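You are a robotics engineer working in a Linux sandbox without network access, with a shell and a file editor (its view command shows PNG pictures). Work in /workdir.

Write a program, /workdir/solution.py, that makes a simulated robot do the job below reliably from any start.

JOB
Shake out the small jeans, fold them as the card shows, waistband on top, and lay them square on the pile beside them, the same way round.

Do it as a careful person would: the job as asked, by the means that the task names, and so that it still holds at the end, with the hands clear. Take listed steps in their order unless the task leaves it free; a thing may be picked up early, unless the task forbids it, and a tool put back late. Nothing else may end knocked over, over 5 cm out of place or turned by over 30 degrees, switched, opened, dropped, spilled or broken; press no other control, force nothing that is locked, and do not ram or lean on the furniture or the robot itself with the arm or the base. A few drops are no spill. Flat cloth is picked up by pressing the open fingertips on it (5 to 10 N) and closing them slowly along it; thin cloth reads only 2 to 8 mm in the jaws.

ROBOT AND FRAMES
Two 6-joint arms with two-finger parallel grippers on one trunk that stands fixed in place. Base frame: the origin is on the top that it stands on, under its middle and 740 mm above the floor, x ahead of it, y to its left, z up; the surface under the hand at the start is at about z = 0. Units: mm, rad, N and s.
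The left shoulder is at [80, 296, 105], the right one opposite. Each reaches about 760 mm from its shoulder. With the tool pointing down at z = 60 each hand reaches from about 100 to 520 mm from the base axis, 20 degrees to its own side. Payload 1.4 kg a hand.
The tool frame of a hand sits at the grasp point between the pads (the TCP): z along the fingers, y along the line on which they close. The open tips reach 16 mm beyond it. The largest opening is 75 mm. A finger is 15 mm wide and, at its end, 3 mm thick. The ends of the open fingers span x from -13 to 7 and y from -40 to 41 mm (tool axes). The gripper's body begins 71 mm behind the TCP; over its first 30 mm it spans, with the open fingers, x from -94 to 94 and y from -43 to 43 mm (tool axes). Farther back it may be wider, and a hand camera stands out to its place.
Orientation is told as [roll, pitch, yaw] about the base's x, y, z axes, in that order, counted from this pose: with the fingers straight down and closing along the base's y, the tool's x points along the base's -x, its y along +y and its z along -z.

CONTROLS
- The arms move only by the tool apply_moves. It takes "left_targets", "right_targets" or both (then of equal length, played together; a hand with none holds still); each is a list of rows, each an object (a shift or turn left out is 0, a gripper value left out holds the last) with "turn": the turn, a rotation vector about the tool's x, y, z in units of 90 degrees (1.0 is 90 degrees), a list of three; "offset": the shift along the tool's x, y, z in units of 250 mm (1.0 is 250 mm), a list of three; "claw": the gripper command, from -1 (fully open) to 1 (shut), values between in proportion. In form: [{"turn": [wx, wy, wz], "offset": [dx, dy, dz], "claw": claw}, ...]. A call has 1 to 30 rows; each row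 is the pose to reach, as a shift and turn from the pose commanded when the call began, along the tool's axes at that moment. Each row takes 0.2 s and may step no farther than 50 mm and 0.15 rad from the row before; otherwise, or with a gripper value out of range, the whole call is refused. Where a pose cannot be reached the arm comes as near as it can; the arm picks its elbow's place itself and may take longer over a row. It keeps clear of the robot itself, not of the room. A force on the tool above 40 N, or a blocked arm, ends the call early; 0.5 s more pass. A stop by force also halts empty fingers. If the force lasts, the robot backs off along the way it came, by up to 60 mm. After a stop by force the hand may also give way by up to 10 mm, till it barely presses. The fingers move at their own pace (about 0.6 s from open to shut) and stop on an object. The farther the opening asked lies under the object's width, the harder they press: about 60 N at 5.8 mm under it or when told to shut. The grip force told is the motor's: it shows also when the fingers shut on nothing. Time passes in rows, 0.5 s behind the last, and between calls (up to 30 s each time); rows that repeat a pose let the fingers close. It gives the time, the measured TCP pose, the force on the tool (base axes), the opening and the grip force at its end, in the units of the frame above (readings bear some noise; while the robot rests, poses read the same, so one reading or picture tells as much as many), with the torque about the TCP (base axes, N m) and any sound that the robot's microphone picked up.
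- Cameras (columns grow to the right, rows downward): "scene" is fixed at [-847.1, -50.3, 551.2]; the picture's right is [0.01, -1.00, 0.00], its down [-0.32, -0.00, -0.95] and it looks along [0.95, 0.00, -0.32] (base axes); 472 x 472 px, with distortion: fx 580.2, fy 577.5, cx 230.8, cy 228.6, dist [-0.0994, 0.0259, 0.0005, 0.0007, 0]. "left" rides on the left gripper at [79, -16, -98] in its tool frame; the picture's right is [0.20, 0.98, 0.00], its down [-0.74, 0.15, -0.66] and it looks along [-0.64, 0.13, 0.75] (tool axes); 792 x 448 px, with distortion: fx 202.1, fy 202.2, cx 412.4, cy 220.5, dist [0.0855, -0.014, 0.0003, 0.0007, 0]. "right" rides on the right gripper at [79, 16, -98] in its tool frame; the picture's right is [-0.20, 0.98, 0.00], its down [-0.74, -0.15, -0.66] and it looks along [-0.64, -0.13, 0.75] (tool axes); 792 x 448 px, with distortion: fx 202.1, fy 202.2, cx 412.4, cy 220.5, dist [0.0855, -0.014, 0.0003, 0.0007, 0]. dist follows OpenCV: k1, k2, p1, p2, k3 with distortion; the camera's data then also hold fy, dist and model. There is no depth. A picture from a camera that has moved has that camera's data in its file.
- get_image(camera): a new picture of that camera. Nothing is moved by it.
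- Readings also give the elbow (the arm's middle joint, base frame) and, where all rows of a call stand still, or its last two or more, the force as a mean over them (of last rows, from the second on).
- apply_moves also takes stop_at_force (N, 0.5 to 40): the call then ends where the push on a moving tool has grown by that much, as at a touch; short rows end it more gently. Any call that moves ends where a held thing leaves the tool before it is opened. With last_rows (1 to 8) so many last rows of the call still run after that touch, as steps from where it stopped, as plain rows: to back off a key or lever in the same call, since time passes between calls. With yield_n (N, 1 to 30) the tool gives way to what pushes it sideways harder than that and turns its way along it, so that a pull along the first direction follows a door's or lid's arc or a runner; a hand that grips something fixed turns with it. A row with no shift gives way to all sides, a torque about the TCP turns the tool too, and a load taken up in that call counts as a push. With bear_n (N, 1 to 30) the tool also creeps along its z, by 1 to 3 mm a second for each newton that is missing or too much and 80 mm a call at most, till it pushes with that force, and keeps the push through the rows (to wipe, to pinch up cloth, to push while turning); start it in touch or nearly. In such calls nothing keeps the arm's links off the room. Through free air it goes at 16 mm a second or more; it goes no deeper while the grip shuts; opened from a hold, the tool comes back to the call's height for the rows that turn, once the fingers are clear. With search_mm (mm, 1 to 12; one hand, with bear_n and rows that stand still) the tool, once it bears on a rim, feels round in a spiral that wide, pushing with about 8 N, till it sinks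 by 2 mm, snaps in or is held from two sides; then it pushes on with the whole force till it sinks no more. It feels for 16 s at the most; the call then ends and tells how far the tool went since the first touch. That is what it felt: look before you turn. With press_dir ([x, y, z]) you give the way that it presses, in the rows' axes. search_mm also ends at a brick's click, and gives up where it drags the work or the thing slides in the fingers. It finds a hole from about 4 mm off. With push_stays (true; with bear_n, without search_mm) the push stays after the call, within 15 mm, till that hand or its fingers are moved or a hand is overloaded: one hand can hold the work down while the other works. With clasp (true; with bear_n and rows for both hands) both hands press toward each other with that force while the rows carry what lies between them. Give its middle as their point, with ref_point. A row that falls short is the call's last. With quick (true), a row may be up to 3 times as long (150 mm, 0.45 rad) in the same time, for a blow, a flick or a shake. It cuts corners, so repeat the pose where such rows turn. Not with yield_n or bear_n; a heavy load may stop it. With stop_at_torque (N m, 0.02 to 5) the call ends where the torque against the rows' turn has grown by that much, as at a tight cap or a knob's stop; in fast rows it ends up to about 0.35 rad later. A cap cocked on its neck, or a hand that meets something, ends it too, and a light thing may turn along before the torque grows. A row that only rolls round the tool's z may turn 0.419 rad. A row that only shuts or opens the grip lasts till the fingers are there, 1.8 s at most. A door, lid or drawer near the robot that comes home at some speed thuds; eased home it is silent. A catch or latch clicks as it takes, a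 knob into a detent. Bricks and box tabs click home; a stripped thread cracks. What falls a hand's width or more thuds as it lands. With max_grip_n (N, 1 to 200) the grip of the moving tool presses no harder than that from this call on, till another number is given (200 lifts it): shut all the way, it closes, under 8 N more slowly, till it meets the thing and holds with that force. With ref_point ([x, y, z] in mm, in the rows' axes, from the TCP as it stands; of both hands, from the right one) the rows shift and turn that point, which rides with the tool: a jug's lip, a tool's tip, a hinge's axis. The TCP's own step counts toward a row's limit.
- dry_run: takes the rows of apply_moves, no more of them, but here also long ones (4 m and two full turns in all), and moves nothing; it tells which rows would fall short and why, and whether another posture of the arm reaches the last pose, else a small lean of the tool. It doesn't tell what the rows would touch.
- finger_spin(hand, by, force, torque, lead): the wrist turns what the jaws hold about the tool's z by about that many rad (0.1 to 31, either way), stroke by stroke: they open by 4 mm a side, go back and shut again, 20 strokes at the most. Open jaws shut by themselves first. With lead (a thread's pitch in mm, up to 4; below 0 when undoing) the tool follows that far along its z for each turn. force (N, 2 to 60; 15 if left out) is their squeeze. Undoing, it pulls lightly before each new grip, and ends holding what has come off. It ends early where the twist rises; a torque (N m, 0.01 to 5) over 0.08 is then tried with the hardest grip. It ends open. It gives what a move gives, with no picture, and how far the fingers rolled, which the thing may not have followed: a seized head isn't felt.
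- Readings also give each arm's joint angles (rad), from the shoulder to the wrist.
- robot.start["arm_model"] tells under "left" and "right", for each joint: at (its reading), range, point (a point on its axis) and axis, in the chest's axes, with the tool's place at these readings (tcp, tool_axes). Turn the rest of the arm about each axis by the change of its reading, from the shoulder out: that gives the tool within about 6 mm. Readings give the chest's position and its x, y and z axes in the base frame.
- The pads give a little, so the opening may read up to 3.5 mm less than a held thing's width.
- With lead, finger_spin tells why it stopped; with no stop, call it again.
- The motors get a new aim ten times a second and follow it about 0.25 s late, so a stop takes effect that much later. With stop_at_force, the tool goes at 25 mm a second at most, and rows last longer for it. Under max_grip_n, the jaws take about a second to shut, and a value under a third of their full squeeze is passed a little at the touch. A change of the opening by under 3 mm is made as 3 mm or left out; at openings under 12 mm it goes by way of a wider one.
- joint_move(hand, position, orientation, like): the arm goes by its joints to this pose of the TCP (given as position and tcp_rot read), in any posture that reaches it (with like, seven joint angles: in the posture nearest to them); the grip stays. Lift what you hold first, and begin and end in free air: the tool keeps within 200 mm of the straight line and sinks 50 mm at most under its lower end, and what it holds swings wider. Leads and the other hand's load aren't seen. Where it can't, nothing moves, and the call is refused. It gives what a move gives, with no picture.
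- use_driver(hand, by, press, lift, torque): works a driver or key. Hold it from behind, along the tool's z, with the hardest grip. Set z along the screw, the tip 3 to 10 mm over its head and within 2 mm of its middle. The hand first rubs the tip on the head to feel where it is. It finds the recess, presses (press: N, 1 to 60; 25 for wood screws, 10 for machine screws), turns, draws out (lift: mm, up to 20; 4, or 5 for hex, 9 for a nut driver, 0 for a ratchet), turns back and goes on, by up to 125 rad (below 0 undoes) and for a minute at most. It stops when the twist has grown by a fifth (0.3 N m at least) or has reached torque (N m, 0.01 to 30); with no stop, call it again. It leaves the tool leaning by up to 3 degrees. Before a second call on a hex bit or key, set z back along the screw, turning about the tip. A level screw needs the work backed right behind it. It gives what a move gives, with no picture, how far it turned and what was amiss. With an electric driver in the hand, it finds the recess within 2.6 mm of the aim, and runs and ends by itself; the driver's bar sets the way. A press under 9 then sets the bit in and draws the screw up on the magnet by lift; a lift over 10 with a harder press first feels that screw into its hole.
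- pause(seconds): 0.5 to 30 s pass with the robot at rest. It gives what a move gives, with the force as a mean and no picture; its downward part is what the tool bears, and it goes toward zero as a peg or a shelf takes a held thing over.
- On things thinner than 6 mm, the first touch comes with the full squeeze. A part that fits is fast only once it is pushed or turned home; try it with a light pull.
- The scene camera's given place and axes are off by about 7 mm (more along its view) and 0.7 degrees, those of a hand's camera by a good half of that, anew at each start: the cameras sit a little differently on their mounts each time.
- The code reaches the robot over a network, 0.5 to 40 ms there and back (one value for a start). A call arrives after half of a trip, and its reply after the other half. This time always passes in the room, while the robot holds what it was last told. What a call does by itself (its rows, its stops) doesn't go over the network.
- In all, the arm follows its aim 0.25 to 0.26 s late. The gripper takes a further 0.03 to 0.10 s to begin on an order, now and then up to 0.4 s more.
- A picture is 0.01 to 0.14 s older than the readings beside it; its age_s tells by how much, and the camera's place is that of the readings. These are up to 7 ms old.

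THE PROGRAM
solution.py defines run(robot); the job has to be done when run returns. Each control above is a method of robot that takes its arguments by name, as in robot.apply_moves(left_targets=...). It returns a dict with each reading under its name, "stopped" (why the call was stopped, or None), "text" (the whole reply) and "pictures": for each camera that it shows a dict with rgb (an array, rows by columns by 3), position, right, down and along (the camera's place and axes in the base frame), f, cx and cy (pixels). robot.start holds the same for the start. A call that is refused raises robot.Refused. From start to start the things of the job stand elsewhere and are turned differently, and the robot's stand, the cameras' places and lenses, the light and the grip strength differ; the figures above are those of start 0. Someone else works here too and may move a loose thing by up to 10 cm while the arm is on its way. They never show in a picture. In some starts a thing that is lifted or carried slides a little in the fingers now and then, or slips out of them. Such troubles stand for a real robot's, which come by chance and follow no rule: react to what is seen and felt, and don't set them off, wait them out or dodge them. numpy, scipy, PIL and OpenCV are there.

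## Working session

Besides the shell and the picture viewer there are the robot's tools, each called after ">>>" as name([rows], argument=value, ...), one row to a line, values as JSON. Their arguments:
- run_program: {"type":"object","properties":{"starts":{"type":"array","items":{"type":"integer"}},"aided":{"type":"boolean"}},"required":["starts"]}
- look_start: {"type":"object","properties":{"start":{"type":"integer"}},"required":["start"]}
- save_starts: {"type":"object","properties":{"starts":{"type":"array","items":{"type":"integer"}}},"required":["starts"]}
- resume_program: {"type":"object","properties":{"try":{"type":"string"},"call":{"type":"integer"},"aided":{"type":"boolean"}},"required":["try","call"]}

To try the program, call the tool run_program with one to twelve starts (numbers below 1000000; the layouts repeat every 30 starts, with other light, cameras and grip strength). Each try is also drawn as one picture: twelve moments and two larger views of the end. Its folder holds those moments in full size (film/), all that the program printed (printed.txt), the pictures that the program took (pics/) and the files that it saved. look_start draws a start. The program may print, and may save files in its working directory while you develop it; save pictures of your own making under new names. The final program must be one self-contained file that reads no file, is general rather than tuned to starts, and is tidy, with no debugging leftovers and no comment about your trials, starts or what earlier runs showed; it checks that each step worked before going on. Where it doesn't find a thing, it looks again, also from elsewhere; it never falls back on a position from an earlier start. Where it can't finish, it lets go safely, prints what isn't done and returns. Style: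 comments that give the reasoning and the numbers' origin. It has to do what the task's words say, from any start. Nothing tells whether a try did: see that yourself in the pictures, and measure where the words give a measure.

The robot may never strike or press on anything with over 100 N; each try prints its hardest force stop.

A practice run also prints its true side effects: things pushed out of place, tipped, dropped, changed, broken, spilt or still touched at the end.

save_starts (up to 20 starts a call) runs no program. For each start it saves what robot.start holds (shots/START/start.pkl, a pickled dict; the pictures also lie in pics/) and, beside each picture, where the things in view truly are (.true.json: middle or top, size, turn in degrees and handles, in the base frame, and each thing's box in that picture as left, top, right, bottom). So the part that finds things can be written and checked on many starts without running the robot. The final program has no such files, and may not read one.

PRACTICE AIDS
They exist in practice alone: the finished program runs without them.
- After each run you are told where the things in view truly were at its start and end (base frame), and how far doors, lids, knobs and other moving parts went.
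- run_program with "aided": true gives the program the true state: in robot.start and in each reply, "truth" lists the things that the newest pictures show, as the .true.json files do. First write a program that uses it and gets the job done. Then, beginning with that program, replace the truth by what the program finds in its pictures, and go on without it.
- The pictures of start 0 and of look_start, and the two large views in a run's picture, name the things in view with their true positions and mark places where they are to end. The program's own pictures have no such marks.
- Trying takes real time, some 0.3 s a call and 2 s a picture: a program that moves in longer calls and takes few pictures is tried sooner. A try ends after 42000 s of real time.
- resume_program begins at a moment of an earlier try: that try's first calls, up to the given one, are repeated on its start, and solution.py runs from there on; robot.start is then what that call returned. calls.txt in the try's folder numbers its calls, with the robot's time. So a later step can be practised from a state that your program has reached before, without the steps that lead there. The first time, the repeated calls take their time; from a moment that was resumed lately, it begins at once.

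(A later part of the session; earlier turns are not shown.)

View /workdir/tmp/m0.png

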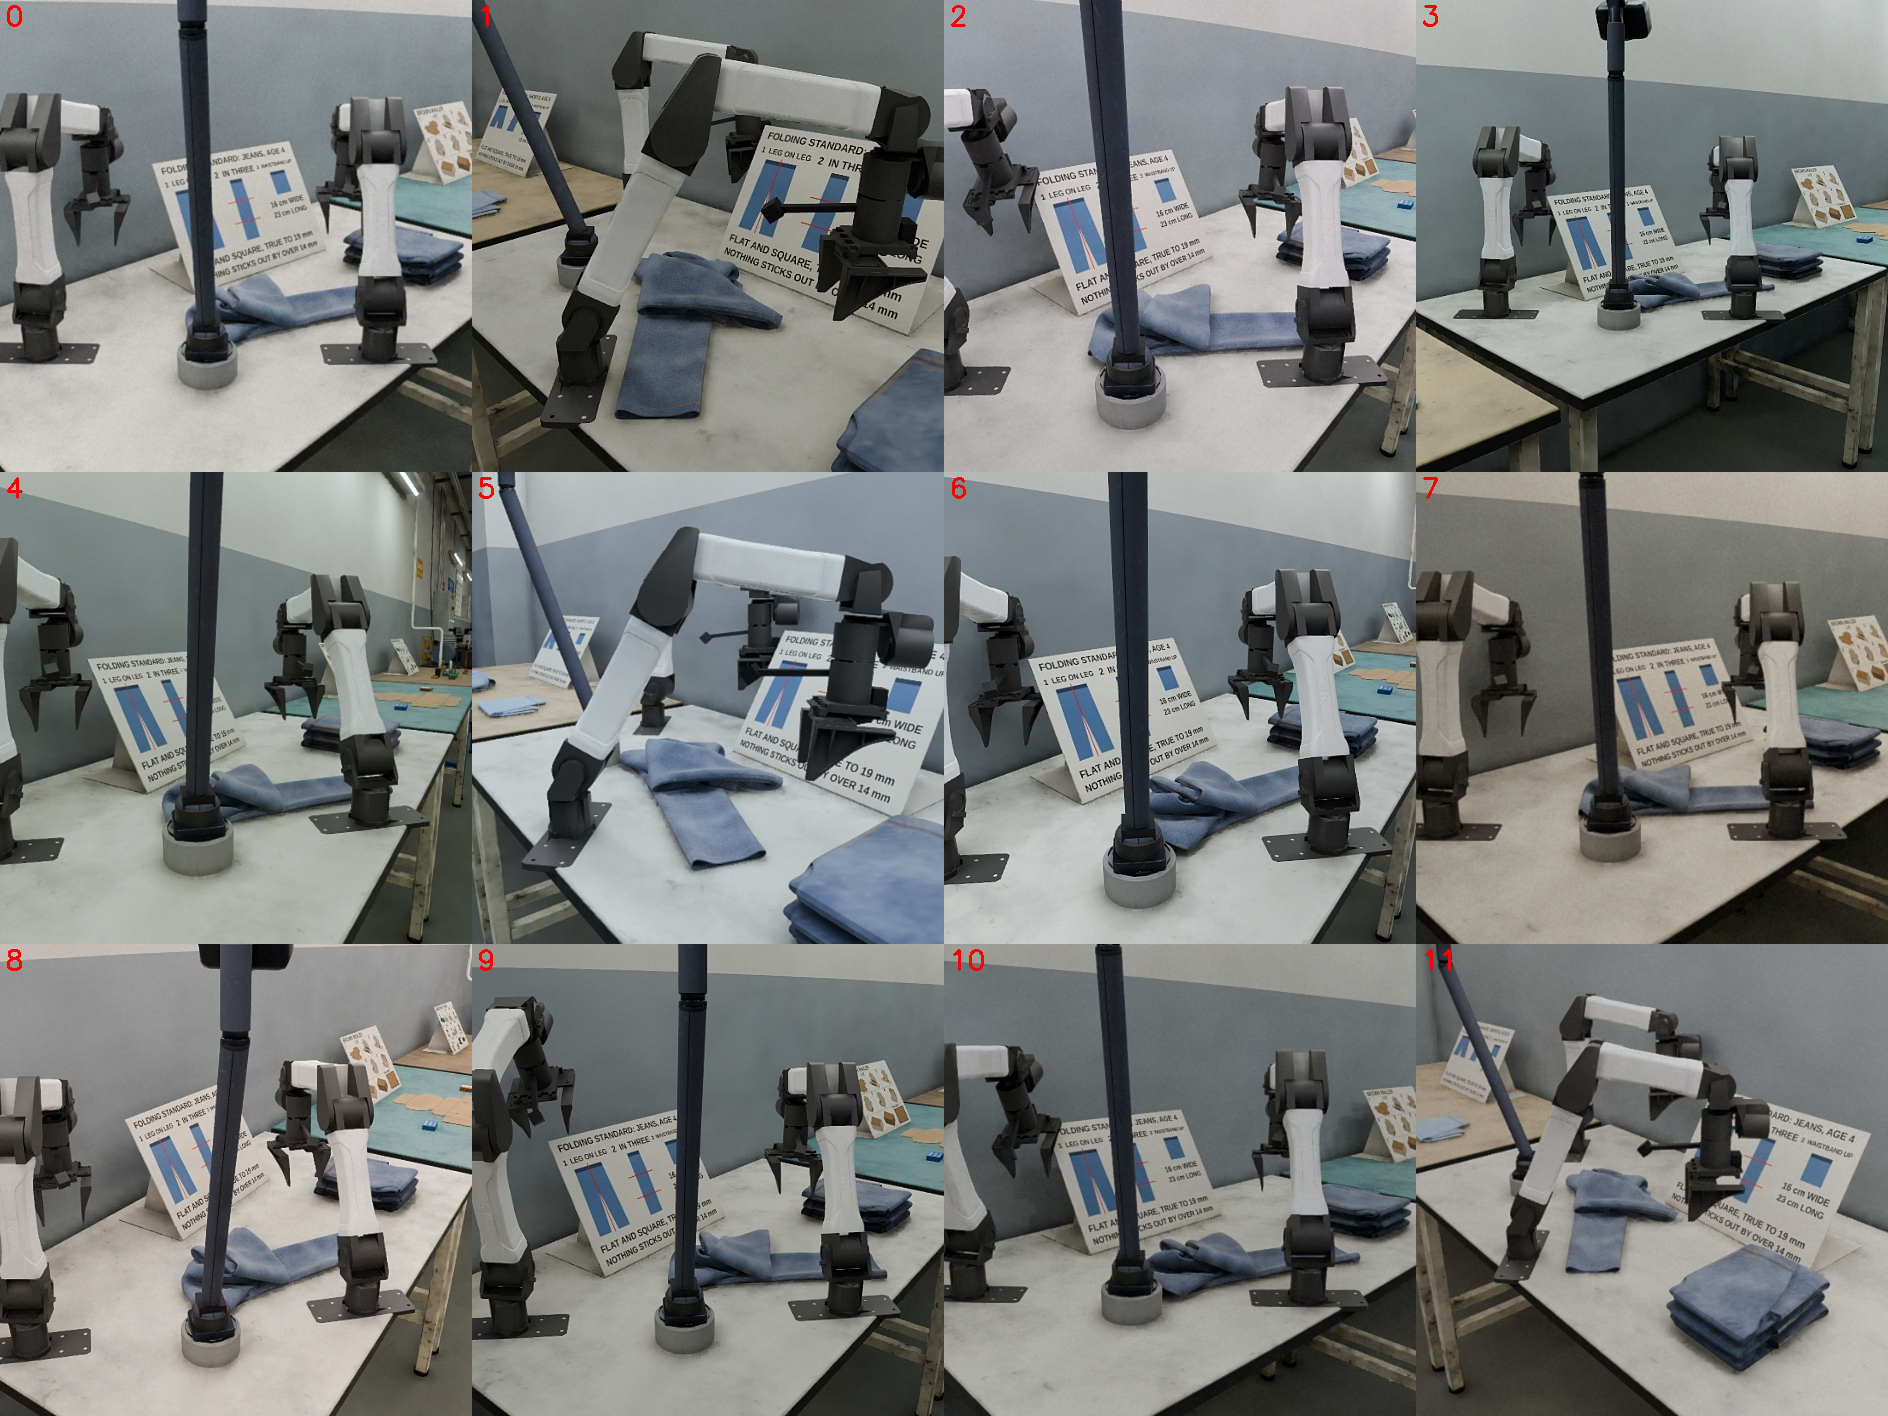

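View /workdir/tmp/m1.png

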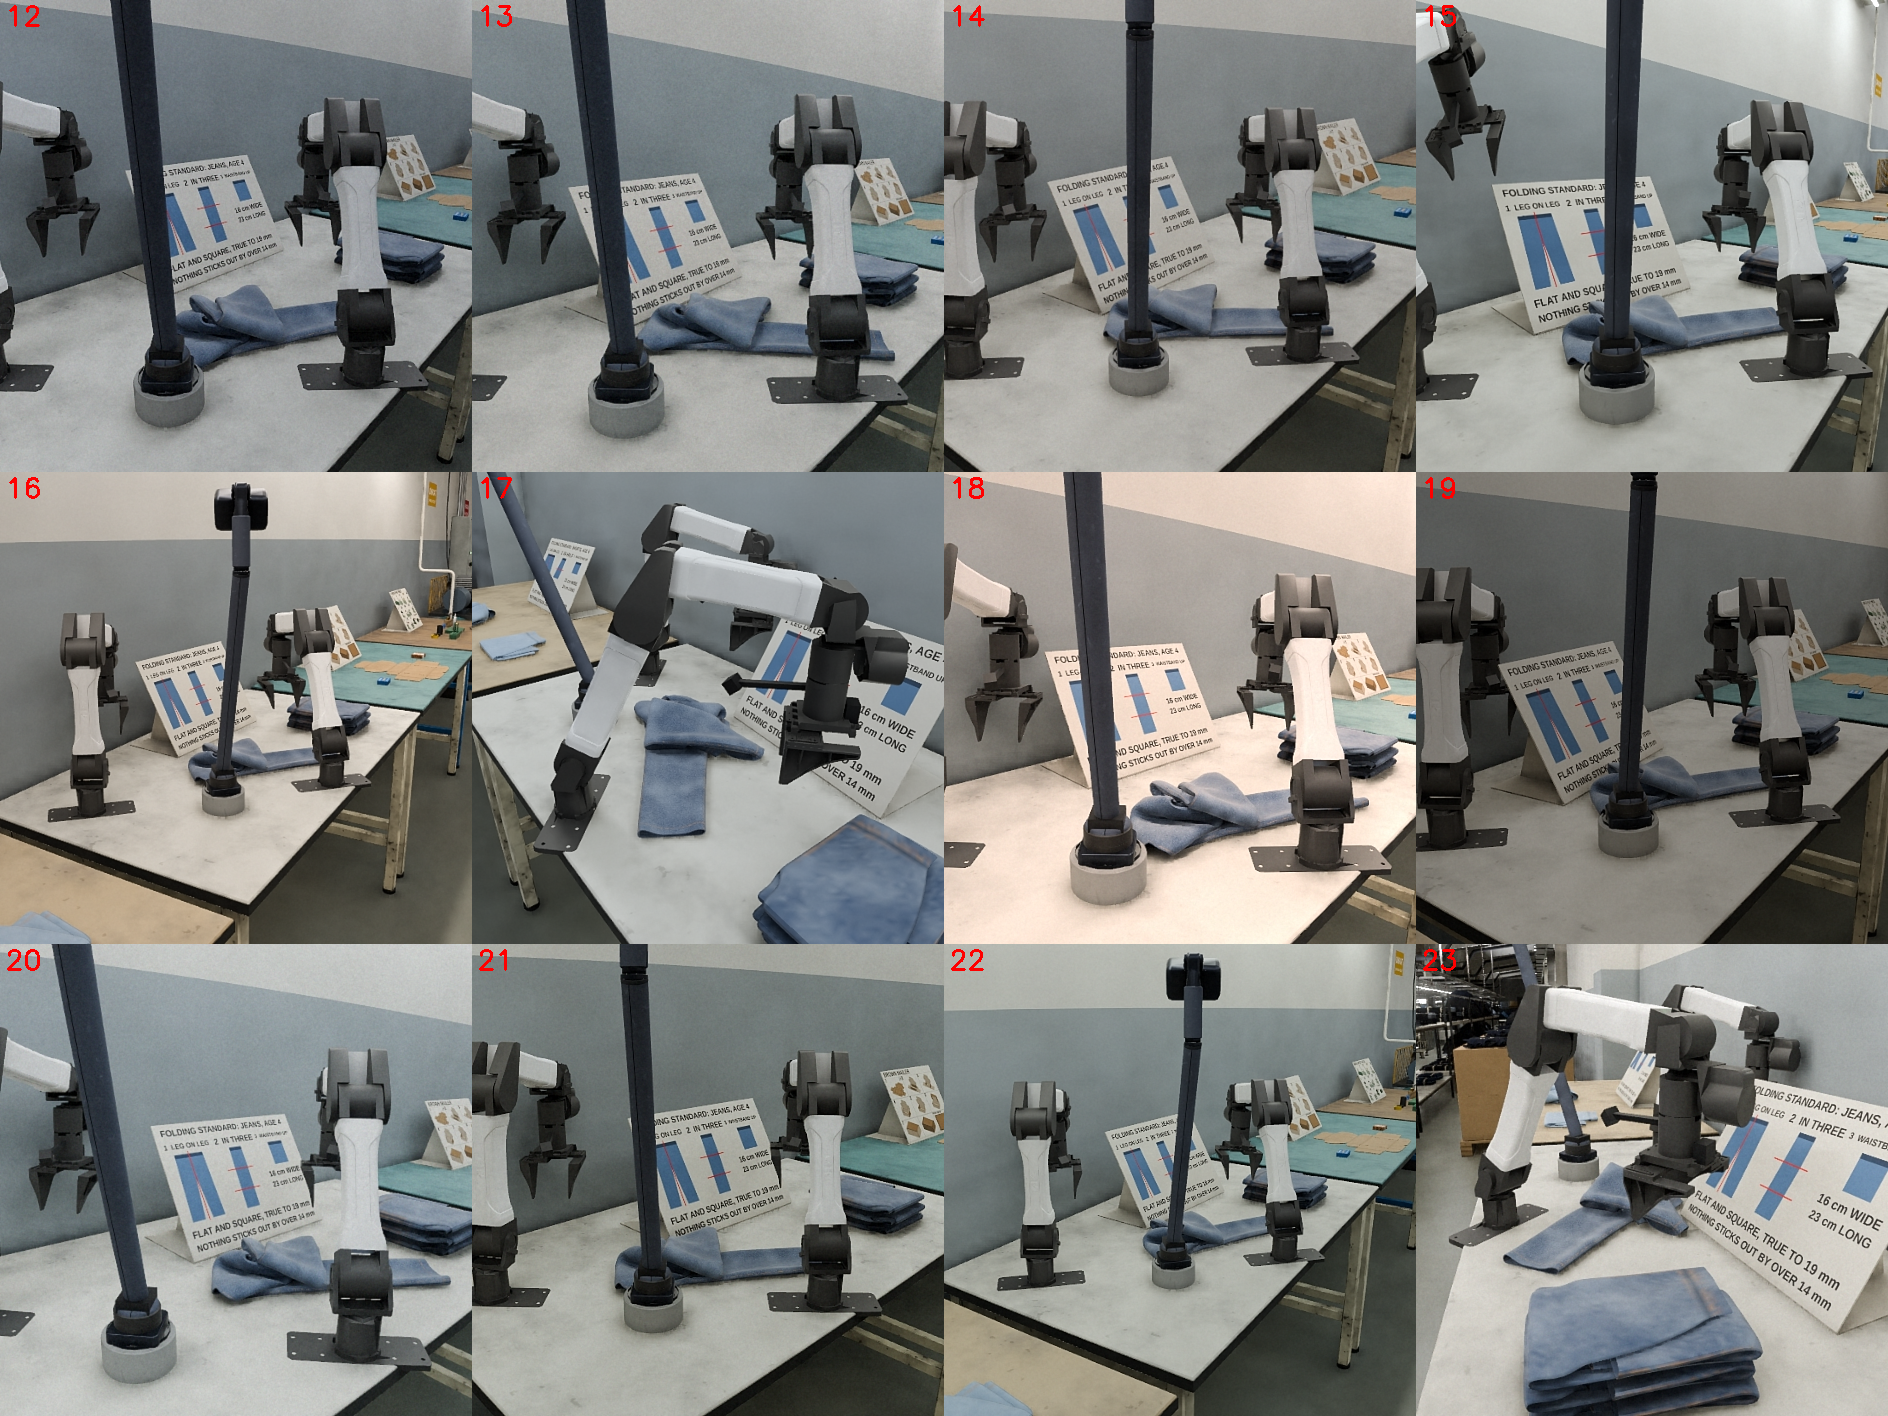

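```bash
cd /workdir; mkdir -p dev; cat > dev/kin.py <<'EOF'
import numpy as np, pickle
from scipy.spatial.transform import Rotation as Rot
from scipy.optimize import least_squares
S0=pickle.load(open('/workdir/shots/0/start.pkl','rb'))
AM=S0['arm_model']; CH=np.array([0,0,105.])
R0=np.diag([-1.,1,-1])
def fk(side,q,AM=AM,pts=False):
    m=AM[side]; R=np.eye(3); t=np.zeros(3); P=[]
    for i in range(7):
        a=np.array(m['axis'][i]); p=np.array(m['point'][i])
        P.append(R@p+t+CH)
        if np.linalg.norm(a)<.5: continue
        Ri=Rot.from_rotvec(a/np.linalg.norm(a)*(q[i]-m['at'][i])).as_matrix()
        t=R@(p-Ri@p)+t; R=R@Ri
    out=(R@np.array(m['tcp'])+t+CH, R@np.array(m['tool_axes']).T)
    return out+(np.array(P),) if pts else out
def ik(side,p,R,q0=None):
    m=AM[side]; idx=[0,1,3,4,5,6]; rg=np.array(m['range'])[idx]
    q=np.array(m['at'] if q0 is None else q0,float)
    def f(x):
        q[idx]=x; pp,RR=fk(side,q)
        return np.r_[pp-p,200*Rot.from_matrix(RR@R.T).as_rotvec()]
    r=least_squares(f,np.clip(q[idx],rg[:,0]+1e-4,rg[:,1]-1e-4),bounds=(rg[:,0],rg[:,1]))
    e=f(r.x); return q.copy(),np.linalg.norm(e)
def rpy(r,p,y): return Rot.from_euler('xyz',[r,p,y]).as_matrix()@R0
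if __name__=='__main__':
    for side in('right',):
      for z in (5,80,200,300,400,500,600,700):
        print('z',z)
        for tilt in (-45,-30,-15,0,15,30,45,60,75,90):
            ok=[r for r in range(0,800,20) if ik(side,np.array([60+r,-300,z]),rpy(0,-np.radians(tilt),0))[1]<1]
            print('   tilt out',tilt,(ok[0],ok[-1]) if ok else None)
EOF
time python3 dev/kin.py
```

```text
z 5
   tilt out -45 (0, 220)
   tilt out -30 (0, 300)
   tilt out -15 (0, 380)
   tilt out 0 (0, 460)
   tilt out 15 (20, 520)
   tilt out 30 (60, 600)
   tilt out 45 (140, 660)
   tilt out 60 (280, 720)
   tilt out 75 (340, 740)
   tilt out 90 (520, 760)
z 80
   tilt out -45 (0, 100)
   tilt out -30 (0, 200)
   tilt out -15 (20, 320)
   tilt out 0 (20, 420)
   tilt out 15 (40, 500)
   tilt out 30 (40, 560)
   tilt out 45 (100, 640)
   tilt out 60 (180, 700)
   tilt out 75 (280, 740)
   tilt out 90 (360, 760)
z 200
   tilt out -45 None
   tilt out -30 None
   tilt out -15 None
   tilt out 0 None
   tilt out 15 (140, 400)
   tilt out 30 (80, 500)
   tilt out 45 (60, 580)
   tilt out 60 (40, 640)
   tilt out 75 (140, 700)
   tilt out 90 (220, 740)
z 300
   tilt out -45 None
   tilt out -30 None
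   tilt out -15 None
   tilt out 0 None
   tilt out 15 None
   tilt out 30 (240, 340)
   tilt out 45 (120, 480)
   tilt out 60 (60, 580)
   tilt out 75 (0, 660)
   tilt out 90 (100, 700)
z 400
   tilt out -45 None
   tilt out -30 None
   tilt out -15 None
   tilt out 0 None
   tilt out 15 None
   tilt out 30 None
   tilt out 45 None
   tilt out 60 (140, 440)
   tilt out 75 (40, 560)
   tilt out 90 (0, 640)
z 500
   tilt out -45 None
   tilt out -30 None
   tilt out -15 None
   tilt out 0 None
   tilt out 15 None
   tilt out 30 None
   tilt out 45 None
   tilt out 60 None
   tilt out 75 (160, 360)
   tilt out 90 (40, 520)
z 600
   tilt out -45 None
   tilt out -30 None
   tilt out -15 None
   tilt out 0 None
   tilt out 15 None
   tilt out 30 None
   tilt out 45 None
   tilt out 60 None
   tilt out 75 None
   tilt out 90 None
z 700
   tilt out -45 None
   tilt out -30 None
   tilt out -15 None
   tilt out 0 None
   tilt out 15 None
   tilt out 30 None
   tilt out 45 None
   tilt out 60 None
   tilt out 75 None
   tilt out 90 None
real	1m28.759s
user	1m28.726s
sys	0m0.089s
```

```bash
cd /workdir
python3 - <<'EOF'
import sys; sys.path.insert(0,'dev')
from kin import *
np.set_printoptions(precision=2,suppress=True)
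for side in('left','right'):
    q=[0,0,0,np.pi/2,np.pi/2,np.pi/2,0]
    p,R,P=fk(side,q,pts=True); print(side,p,'\n',R,'\n',P)
    for j in (0,1,3,4,5,6):
        qq=list(q); qq[j]+=0.1; p2,R2=fk(side,qq); print(j,p2-p,Rot.from_matrix(R2@R.T).as_rotvec())
EOF
```

```text
left [281.02 299.96 188.68] 
 [[-1.  0. -0.]
 [ 0.  1. -0.]
 [ 0. -0. -1.]] 
 [[ 60.   300.    64.1 ]
 [ 79.98 299.99 105.  ]
 [ 79.98 299.99 105.  ]
 [ 80.06 299.97 369.  ]
 [325.   299.97 428.95]
 [364.56 299.97 354.99]
 [325.01 299.97 319.64]]
0 [ -1.11 -22.07   0.  ] [-0.   0.  -0.1]
1 [  7.35   0.   -20.49] [-0.   0.1 -0. ]
3 [-19.01  -0.   -19.16] [-0.   0.1  0. ]
4 [-23.77  -0.     5.59] [-0.   0.1 -0. ]
5 [-0.   16.6   0.83] [ 0.1  0.  -0. ]
6 [ 0.22 -4.39  0.  ] [0.  0.  0.1]
right [ 280.98 -299.97  188.74] 
 [[-1.  0. -0.]
 [ 0.  1. -0.]
 [ 0. -0. -1.]] 
 [[  60.   -300.     64.1 ]
 [  80.   -299.94  105.  ]
 [  80.   -299.94  105.  ]
 [  80.04 -299.96  369.02]
 [ 324.98 -299.96  429.02]
 [ 364.53 -300.03  355.02]
 [ 325.02 -300.05  319.77]]
0 [-1.11 22.06  0.  ] [ 0.  -0.   0.1]
1 [  7.36  -0.   -20.48] [0.  0.1 0. ]
3 [-19.     0.   -19.16] [0.  0.1 0. ]
4 [-23.77   0.     5.59] [ 0.   0.1 -0. ]
5 [ -0.   -16.6    0.83] [-0.1  0.   0. ]
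6 [ 0.23  4.4  -0.  ] [-0.  -0.  -0.1]
```

```bash
cd /workdir; cat > dev/base.py <<'EOF'
import numpy as np
import cv2
from scipy.spatial.transform import Rotation as Rot

# ---------------------------------------------------------------- kinematics
R_DOWN = np.diag([-1.0, 1.0, -1.0])
BASE = {"left": np.array([60.0, 300.0, 0.0]), "right": np.array([60.0, -300.0, 0.0])}
SHOULDER_R, SHOULDER_Z, UPPER, FORE, DROP = 20.0, 105.0, 264.0, np.array([245.0, 60.0]), 74.0
WRIST_TO_TCP = np.array([44.0, 0.0, 166.3])
Q_LOW = np.array([-2.58, -1.535, -1.535, -3.106, -1.535, -2.059])
Q_HIGH = np.array([2.58, 2.059, 1.483, -0.035, 1.535, 2.059])


def rx(a): return np.array([[1, 0, 0], [0, np.cos(a), -np.sin(a)], [0, np.sin(a), np.cos(a)]])
def ry(a): return np.array([[np.cos(a), 0, np.sin(a)], [0, 1, 0], [-np.sin(a), 0, np.cos(a)]])
def rz(a): return np.array([[np.cos(a), -np.sin(a), 0], [np.sin(a), np.cos(a), 0], [0, 0, 1]])
def rpy(r, p, y): return rz(y) @ ry(p) @ rx(r) @ R_DOWN
def rotvec(R): return Rot.from_matrix(R).as_rotvec()
def rotmat(v): return Rot.from_rotvec(v).as_matrix()
def unit(v): return np.asarray(v, float) / (np.linalg.norm(v) + 1e-12)


def joints_of(side, read):
    s = 1.0 if side == "right" else -1.0
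    return np.array([s * read[0], read[1], read[3] - np.pi / 2, read[4] - np.pi / 2,
                     s * (read[5] - np.pi / 2), s * read[6]])


def fk(side, q, chain=False):
    Ra = rz(q[0])
    shoulder = BASE[side] + Ra @ [SHOULDER_R, 0, SHOULDER_Z]
    elbow = shoulder + Ra @ ry(q[1]) @ [0, 0, UPPER]
    knuckle = elbow + Ra @ ry(q[1] + q[2]) @ [FORE[0], 0, FORE[1]]
    Rw = Ra @ ry(q[1] + q[2] + q[3])
    wrist = knuckle + Rw @ [0, 0, -DROP]
    R = Rw @ rx(-q[4]) @ rz(-q[5]) @ R_DOWN
    p = wrist + R @ WRIST_TO_TCP
    return (p, R, np.array([shoulder, elbow, knuckle, wrist])) if chain else (p, R)


def ik(side, p, R):
    """Joint angles for a pose and their least distance to a limit (below 0: out of reach)."""
    w = np.asarray(p, float) - R @ WRIST_TO_TCP - BASE[side]
    a = np.arctan2(w[1], w[0])
    M = rz(-a) @ R @ R_DOWN
    b = np.arcsin(np.clip(M[1, 2], -1, 1))
    phi = np.arctan2(M[0, 2], M[2, 2])
    c = -np.arctan2(M[1, 0], M[1, 1])
    r = np.hypot(w[0], w[1]) + DROP * np.sin(phi) - SHOULDER_R
    z = w[2] + DROP * np.cos(phi) - SHOULDER_Z
    fore, d = np.hypot(*FORE), np.hypot(r, z)
    k1 = (UPPER ** 2 + d ** 2 - fore ** 2) / (2 * UPPER * d)
    k2 = (UPPER ** 2 + fore ** 2 - d ** 2) / (2 * UPPER * fore)
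    q1 = np.arctan2(r, z) - np.arccos(np.clip(k1, -1, 1))
    q2 = np.pi / 2 - np.arccos(np.clip(k2, -1, 1)) + np.arctan2(FORE[1], FORE[0])
    q = np.array([a, q1, q2, phi - q1 - q2, b, c])
    return q, min((q - Q_LOW).min(), (Q_HIGH - q).min(), (UPPER + fore - d) / 60.0)


def cam_pose(side, p, R):
    s = 1.0 if side == "right" else -1.0
    axes = np.array([[-0.2018 * s, 0.9794, 0], [-0.738, -0.152 * s, -0.657], [-0.644, -0.133 * s, 0.754]])
    return p + R @ [79, 16 * s, -98], axes @ R.T
EOF
cat > dev/arm.py <<'EOF'

# ---------------------------------------------------------------- motion
SIDES = ("left", "right")


class Rig:
    def __init__(self, robot):
        self.robot = robot
        self.last = robot.start
        self.aim = {s: self.pose(s) for s in SIDES}
        self.claw = {s: -1.0 for s in SIDES}

    def pose(self, side):
        return np.array(self.last[side + "_position"], float), rpy(*self.last[side + "_tcp_rot"])

    def joints(self, side):
        return joints_of(side, self.last[side + "_joint angles"])

    def width(self, side):
        return float(self.last[side + "_gripper_width"])

    def force(self, side):
        return np.array(self.last[side + "_force"], float)

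    def play(self, paths, **options):
        """paths: side -> list of (position, rotation, claw) in the base frame, one for each row."""
        n = max(len(v) for v in paths.values())
        paths = {s: list(v) + [v[-1]] * (n - len(v)) for s, v in paths.items()}
        for i in range(0, n, 30):
            args = {}
            for s, path in paths.items():
                p0, R0 = self.aim[s]
                args[s + "_targets"] = [
                    {"offset": (R0.T @ (p - p0) / 250.0).tolist(),
                     "turn": (rotvec(R0.T @ R) / (np.pi / 2)).tolist(),
                     "claw": float(self.claw[s] if c is None else c)} for p, R, c in path[i:i + 30]]
            self.last = self.robot.apply_moves(**args, **options)
            for s, path in paths.items():
                p, R, c = path[i:i + 30][-1]
                self.claw[s] = self.claw[s] if c is None else c
                self.aim[s] = self.pose(s) if self.last["stopped"] else (np.array(p, float), R)
            if self.last["stopped"]:
                print("stopped:", self.last["stopped"])
                return False
        return True

    def line(self, side, p, R=None, step=40.0, turn=0.13, claw=None, start=None):
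        p0, R0 = start[:2] if start else self.aim[side]
        R = R0 if R is None else R
        p, w = np.asarray(p, float), rotvec(R0.T @ R)
        n = max(1, int(np.ceil(max(np.linalg.norm(p - p0) / step, np.linalg.norm(w) / turn))))
        return [(p0 + (p - p0) * k / n, R0 @ rotmat(w * k / n), claw) for k in range(1, n + 1)]

    def swing(self, side, q, step=45.0, turn=0.14, claw=None, start=None):
        q0 = ik(side, *(start[:2] if start else self.aim[side]))[0]
        for n in range(1, 200):
            poses = [fk(side, q0 + (q - q0) * k / n) for k in range(n + 1)]
            if all(np.linalg.norm(b[0] - a[0]) < step and np.linalg.norm(rotvec(a[1].T @ b[1])) < turn
                   for a, b in zip(poses, poses[1:])):
                return [(p, R, claw) for p, R in poses[1:]]

    def picture(self, camera):
        self.last = self.robot.get_image(camera=camera)
        return self.last["pictures"][camera]
EOF
python3 - <<'EOF'
import sys,pickle; sys.path.insert(0,'dev')
from base import *
np.set_printoptions(precision=3,suppress=True)
s=pickle.load(open('shots/9/start.pkl','rb'))
for side in('left','right'):
    q=joints_of(side,s[side+'_joint angles']); p,R=fk(side,q); print(q,p,s[side+'_position'],rotvec(R.T@rpy(*s[side+'_tcp_rot'])),ik(side,p,R))
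    c,A=cam_pose(side,p,R); P=s['pictures'][side]; print(c,P['position'],A,P['right'],P['down'],P['along'])
for k in range(5):
    q=np.random.uniform(Q_LOW,Q_HIGH)*.6; print(q,ik('left',*fk('left',q)))
# best downward-looking high camera
from scipy.optimize import minimize
for tgt,h in (((220,-130),350),((220,-130),420),((494,-481),350),((250,-300),400)):
  best=None
  for k in range(30):
    def f(q):
        p,R,ch=fk('right',q,True); c,A=cam_pose('right',p,R)
        d=np.array([*tgt,0])-c; dn=unit(d)
        x=A@dn
        return (c[2]-h)**2/900+ (np.hypot(*d[:2])/60)**2 + (np.arctan2(x[0],x[2])/0.5)**2+(np.arctan2(x[1],x[2])+0.3)**2/0.04
    r=minimize(f,np.random.uniform(Q_LOW,Q_HIGH)*.5,bounds=list(zip(Q_LOW+.06,Q_HIGH-.06)))
    if best is None or r.fun<best.fun: best=r
  p,R,ch=fk('right',best.x,True); c,A=cam_pose('right',p,R); print(tgt,h,best.fun,best.x,p,c,A[2],ch[-1])
EOF
```

```text
[-0.175 -0.175 -0.269 -0.053  0.03  -0.183] [299.827 244.438 292.739] [300.1, 244.6, 292.7] [-0.001  0.    -0.001] (array([-0.175, -0.175, -0.269, -0.053,  0.03 , -0.183]), np.float64(0.017796326794896594))
[183.984 237.322 344.029] [184.6 236.7 344.6] [[-0.152  0.967 -0.204]
 [ 0.353  0.246  0.903]
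 [ 0.924  0.066 -0.379]] [-0.156  0.967 -0.203] [0.352 0.247 0.903] [ 0.923  0.069 -0.378]
[ 0.007  0.452 -0.283 -0.138 -0.005  0.005] [ 395.372 -296.635  121.577] [395.4, -296.3, 121.2] [-0.    -0.    -0.001] (array([ 0.007,  0.452, -0.283, -0.138, -0.005,  0.005]), np.float64(0.10279632679489645))
[ 319.462 -281.241  222.084] [ 319.7 -281.3  222.4] [[ 0.2    0.98  -0.002]
 [ 0.759 -0.154  0.633]
 [ 0.62  -0.128 -0.774]] [ 0.199  0.98  -0.001] [ 0.758 -0.153  0.634] [ 0.621 -0.126 -0.773]
[-1.109 -0.521  0.679 -1.518  0.372  0.141] (array([-1.109, -0.521,  0.679, -1.518,  0.372,  0.141]), np.float64(0.8041744598894556))
[ 1.344  0.718  0.409 -1.242  0.298  1.011] (array([ 1.344,  0.718,  0.409, -1.242,  0.298,  1.011]), np.float64(1.0478348021674189))
[ 1.07  -0.073 -0.509 -0.071  0.485  0.712] (array([ 1.07 , -0.073, -0.509, -0.071,  0.485,  0.712]), np.float64(0.036351603778886826))
[ 0.999  0.383  0.195 -1.494  0.473 -0.083] (array([ 0.999,  0.383,  0.195, -1.494,  0.473, -0.083]), np.float64(1.0615925952599095))
[ 1.48  -0.07   0.604 -0.132  0.551  0.265] (array([ 1.48 , -0.07 ,  0.604, -0.132,  0.551,  0.265]), np.float64(0.09713508530096424))
(220, -130) 350 0.010480493312868482 [ 0.268 -0.574  0.386 -0.095 -0.329  1.999] [ 213.81  -162.839  226.724] [ 219.054 -130.205  349.234] [-0.053 -0.283 -0.958] [ 182.213 -266.474  360.34 ]
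(220, -130) 420 0.44404228733984585 [ 0.285 -0.547  0.134 -0.095 -0.241  1.999] [ 238.289 -165.861  295.438] [ 215.007 -131.096  415.231] [ 0.17  -0.299 -0.939] [ 174.074 -266.59   419.22 ]
(494, -481) 350 5.985626571209708e-13 [-0.658  0.429 -0.55  -0.12  -0.343  1.999] [ 461.834 -492.076  227.756] [ 494. -481.  350.] [-0.281 -0.094 -0.956] [ 363.458 -534.441  362.363]
(250, -300) 400 0.659315080515261 [-0.619 -0.745  0.282 -0.095 -0.195  1.999] [ 240.185 -340.581  277.335] [ 252.064 -293.749  394.666] [-0.122 -0.373 -0.92 ] [ 119.035 -342.022  399.451]
```

```bash
cd /workdir; cat > dev/mk.sh <<'EOF'
#!/bin/bash
# usage: mk.sh part1 part2 ... -> solution.py
cd /workdir/dev; cat "$@" > ../solution.py; python3 -m py_compile ../solution.py
EOF
chmod +x dev/mk.sh
cat > dev/e1.py <<'EOF'

import pickle, time, os
def run(robot):
    rig = Rig(robot)
    print(os.getcwd(), os.listdir('.'))
    log = []
    def snap(side):
        t=time.time()
        pic = rig.picture(side)
        log.append(dict(rig.last))
        print(side, np.round(rig.joints(side),3), np.round(rig.pose(side)[0]), 'aim', np.round(rig.aim[side][0]), np.round(rig.force(side),1), rig.last['t'], round(time.time()-t,1))
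    def go(side, q):
        t=time.time()
        path = rig.swing(side, np.array(q))
        rig.play({side: path + [path[-1]]*2})
        print('move', len(path), round(time.time()-t,1))
    go('right', [0, -0.3, -0.1, -0.1, 0, 0]); snap('right')
    for q in ([0.285, -0.547, 0.134, -0.095, -0.241, 1.99],
              [0.268, -0.574, 0.386, -0.095, -0.329, 1.99],
              [0.8, -0.3, -0.1, -0.095, -0.241, 1.99],
              [-0.3, -0.547, 0.134, -0.095, -0.241, 1.99],
              [-0.658, 0.429, -0.55, -0.12, -0.343, 1.99],
              [-0.4, 0.1, -0.4, -0.1, 0, 0],
              [0.0, 0.45, -0.28, -0.14, 0, 0]):
        go('right', q); snap('right')
    go('left', [-0.3, -0.547, 0.134, -0.095, 0, 0]); snap('left')
    go('left', [-0.5, -0.547, 0.134, -0.095, 0.241, -1.99]); snap('left')
    go('left', [-1.0, -0.3, -0.1, -0.095, 0.241, -1.99]); snap('left')
    print(rig.last['text'])
    pickle.dump(log, open('log.pkl','wb'))
EOF
dev/mk.sh base.py arm.py e1.py
```

```text
(no output)
```

>>> run_program(starts=[0], aided=true)

```text
start 0: the program crashed; ended at 2 s after 2 calls; force stops 0; side effects: none; picture: runs/003_start0/film.png
truly, at the start (base frame, mm): small jeans middle [211.0, -97.0, 19.0], its own corners (two of the hem, then the upper outer ends) [[241.0, -387.0, 9.0], [308.0, -116.0, 5.0], [297.0, -121.0, 8.0], [198.0, -57.0, 2.0]], the middle of its top edge [279.0, -27.0, 3.0], 39% lying open; folded small jeans middle [459.0, -445.0, 64.0], turned -45.0 degrees; folded small jeans middle [449.0, -448.0, 39.0], turned -44.0 degrees; folded small jeans middle [460.0, -445.0, 13.0], turned -46.0 degrees; jeans folding card middle [509.0, -61.0, 133.0], turned -51.0 degrees
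truly, at the end (base frame, mm): small jeans middle [211.0, -97.0, 19.0], its own corners (two of the hem, then the upper outer ends) [[241.0, -387.0, 9.0], [308.0, -116.0, 5.0], [297.0, -121.0, 8.0], [198.0, -57.0, 2.0]], the middle of its top edge [279.0, -27.0, 3.0], 39% lying open; folded small jeans middle [459.0, -445.0, 64.0], turned -45.0 degrees; folded small jeans middle [449.0, -448.0, 39.0], turned -44.0 degrees; folded small jeans middle [460.0, -445.0, 13.0], turned -46.0 degrees; jeans folding card middle [509.0, -61.0, 133.0], turned -51.0 degrees
/workdir/runs/003_start0 ['.link', 'solution.py', 'printed.txt', 'pics']
move 5 1.3
Traceback (most recent call last):
  File "solution.py", line 144, in run
    go('right', [0, -0.3, -0.1, -0.1, 0, 0]); snap('right')
                                              ~~~~^^^^^^^^^
  File "solution.py", line 138, in snap
    print(side, np.round(rig.joints(side),3), np.round(rig.pose(side)[0]), 'aim', np.round(rig.aim[side][0]), np.round(rig.force(side),1), rig.last['t'], round(time.time()-t,1))
                         ~~~~~~~~~~^^^^^^
  File "solution.py", line 80, in joints
    return joints_of(side, self.last[side + "_joint angles"])
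                           ~~~~~~~~~^^^^^^^^^^^^^^^^^^^^^^^^
KeyError: 'right_joint angles'
```

```bash
cd /workdir; python3 - <<'EOF'
s=open('dev/arm.py').read()
s=s.replace('''        self.last = self.robot.get_image(camera=camera)
        return self.last["pictures"][camera]''','''        reply = self.robot.get_image(camera=camera)
        self.truth = reply.get("truth")
        return reply["pictures"][camera]''')
open('dev/arm.py','w').write(s)
s=open('dev/e1.py').read()
s=s.replace("log.append(dict(rig.last))","log.append((side,pic,dict(rig.last),rig.truth))").replace("print('move', len(path),","print('move', len(path), list(rig.last['pictures']),")
open('dev/e1.py','w').write(s)
EOF
dev/mk.sh base.py arm.py e1.py
```

```text
(no output)
```

>>> run_program(starts=[0], aided=true)

```text
start 0: the program ran to its end; ended at 27 s after 22 calls; force stops 0; side effects: none; picture: runs/004_start0/film.png
truly, at the start (base frame, mm): small jeans middle [211.0, -97.0, 19.0], its own corners (two of the hem, then the upper outer ends) [[241.0, -387.0, 9.0], [308.0, -116.0, 5.0], [297.0, -121.0, 8.0], [198.0, -57.0, 2.0]], the middle of its top edge [279.0, -27.0, 3.0], 39% lying open; folded small jeans middle [459.0, -445.0, 64.0], turned -45.0 degrees; folded small jeans middle [449.0, -448.0, 39.0], turned -44.0 degrees; folded small jeans middle [460.0, -445.0, 13.0], turned -46.0 degrees; jeans folding card middle [509.0, -61.0, 133.0], turned -51.0 degrees
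truly, at the end (base frame, mm): small jeans middle [211.0, -97.0, 19.0], its own corners (two of the hem, then the upper outer ends) [[241.0, -387.0, 9.0], [308.0, -116.0, 5.0], [297.0, -121.0, 8.0], [198.0, -57.0, 2.0]], the middle of its top edge [279.0, -27.0, 3.0], 39% lying open; folded small jeans middle [459.0, -445.0, 64.0], turned -45.0 degrees; folded small jeans middle [449.0, -448.0, 39.0], turned -44.0 degrees; folded small jeans middle [460.0, -445.0, 13.0], turned -46.0 degrees; jeans folding card middle [509.0, -61.0, 133.0], turned -51.0 degrees
/workdir/runs/004_start0 ['.link', 'solution.py', 'printed.txt', 'pics']
move 5 [] 1.3
right [-0.016 -0.302 -0.103 -0.105 -0.009 -0.014] [ 282. -303.  277.] aim [ 281. -300.  276.] [-0.4  0.1 -0.8] 2.0 1.2
move 13 [] 2.1
right [ 0.281 -0.55   0.138 -0.094 -0.239  1.986] [ 238. -167.  294.] aim [ 238. -166.  295.] [ 1.3 -0.2  0.1] 5.5 1.2
move 2 [] 0.9
right [ 0.271 -0.572  0.382 -0.096 -0.327  1.991] [ 214. -162.  227.] aim [ 213. -163.  227.] [ 0.9  0.2 -0.6] 6.8 1.0
move 4 [] 1.0
right [ 0.803 -0.305 -0.087 -0.098 -0.241  1.991] [188. -54. 315.] aim [190. -53. 318.] [-0.3 -0.5 -1.3] 8.6 0.9
move 8 [] 1.3
right [-0.305 -0.545  0.132 -0.101 -0.245  1.986] [ 284. -288.  296.] aim [ 282. -286.  295.] [-0.5  1.   0. ] 11.1 1.1
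move 8 [] 1.3
right [-0.653  0.419 -0.529 -0.136 -0.341  1.991] [ 462. -490.  226.] aim [ 462. -492.  228.] [-0.2  1.5  0.6] 13.6 1.0
move 17 [] 2.3
right [-0.403  0.105 -0.4   -0.101 -0.004  0.005] [ 352. -424.  257.] aim [ 351. -423.  259.] [0.4 0.2 1. ] 17.9 1.3
move 5 [] 1.1
right [-0.003  0.442 -0.279 -0.138 -0.004 -0.002] [ 394. -300.  124.] aim [ 395. -300.  122.] [-0.4 -0.3  0.9] 19.9 0.9
move 5 [] 1.1
left [-0.291 -0.543  0.136 -0.1    0.004  0.005] [216. 253. 251.] aim [214. 252. 252.] [0.9 0.7 2.1] 21.8 0.8
move 14 [] 2.0
left [-0.508 -0.548  0.136 -0.094  0.227 -1.993] [205. 132. 293.] aim [205. 131. 295.] [-0.2  0.6  0.5] 25.6 0.9
move 4 [] 1.0
left [-1.    -0.311 -0.084 -0.096  0.243 -1.993] [136.  35. 316.] aim [138.  33. 318.] [0.3 0.4 0.1] 27.3 0.8
t: 27.3
left_position: [136.5, 34.8, 315.5]
left_tcp_rot: [-0.38, 0.396, 0.855]
left_force: [0.3, 0.4, 0.1]
left_mean force: [-0.38, 0.63, -1.23]
left_wrist_torque: [0.03, 0.0, 0.02]
left_gripper_width: 75.1
left_grip_force: 0.1
left_joint angles: [1.0, -0.311, 0.0, 1.487, 1.475, 1.328, 1.993]
left_elbow: [26.9, 351.1, 356.1]
right_position: [394.4, -300.5, 124.5]
right_tcp_rot: [0.004, 0.024, 0.0]
right_force: [-0.9, 0.7, 0.4]
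right_mean force: [0.15, -0.12, 0.59]
right_wrist_torque: [0.03, 0.01, 0.02]
right_gripper_width: 75.1
right_grip_force: 0.1
right_joint angles: [-0.003, 0.442, 0.0, 1.292, 1.433, 1.567, -0.002]
right_elbow: [193.0, -299.9, 344.0]
left joints allow a turn about the tool's z of: [1.222, 0.0]
chest position: [-0.1, 0.1, 105.0]
chest axes: [[1.0, 0.0, 0.0], [0.0, 1.0, 0.0], [0.0, 0.0, 1.0]]
```

```bash
cd /workdir; ls runs/004_start0 runs/004_start0/pics runs/004_start0/film; cat runs/004_start0/calls.txt | head -8; cat > dev/mont.py <<'EOF'
import sys,cv2,numpy as np
# mont.py out cols scale files...
out,cols,sc=sys.argv[1],int(sys.argv[2]),float(sys.argv[3])
ims=[]
for f in sys.argv[4:]:
    im=cv2.imread(f); im=cv2.resize(im,None,fx=sc,fy=sc,interpolation=cv2.INTER_AREA if sc<1 else cv2.INTER_CUBIC)
    cv2.putText(im,f.split('/')[-1][:-4],(4,16),0,0.5,(0,0,255),1); ims.append(im)
H=max(i.shape[0] for i in ims); W=max(i.shape[1] for i in ims)
ims=[cv2.copyMakeBorder(i,0,H-i.shape[0],0,W-i.shape[1],0) for i in ims]
while len(ims)%cols: ims.append(np.zeros_like(ims[0]))
cv2.imwrite(out,np.vstack([np.hstack(ims[r:r+cols]) for r in range(0,len(ims),cols)]))
EOF
python3 dev/mont.py tmp/a.png 2 1 $(ls runs/004_start0/pics/*.png | grep -v 000_ | sed -n 2,9p)
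```

```text
runs/004_start0:
calls.txt
film
film.png
log.pkl
pics
printed.txt
solution.py

runs/004_start0/film:
00_0s.png
01_0s.png
02_6s.png
03_6s.png
04_11s.png
05_11s.png
06_18s.png
07_18s.png
08_26s.png
09_26s.png
10_27s.png
11_27s.png

runs/004_start0/pics:
000_left.json
000_left.png
000_right.json
000_right.png
000_scene.json
000_scene.png
002_right.json
002_right.png
005_right.json
005_right.png
007_right.json
007_right.png
009_right.json
009_right.png
012_right.json
012_right.png
014_right.json
014_right.png
017_right.json
017_right.png
019_right.json
019_right.png
021_left.json
021_left.png
024_left.json
024_left.png
026_left.json
026_left.png
1 2.0 s apply_moves
2 2.0 s get_image
3 5.5 s apply_moves
4 5.5 s get_image
5 6.8 s apply_moves
6 6.8 s get_image
7 8.6 s apply_moves
8 8.6 s get_image
```

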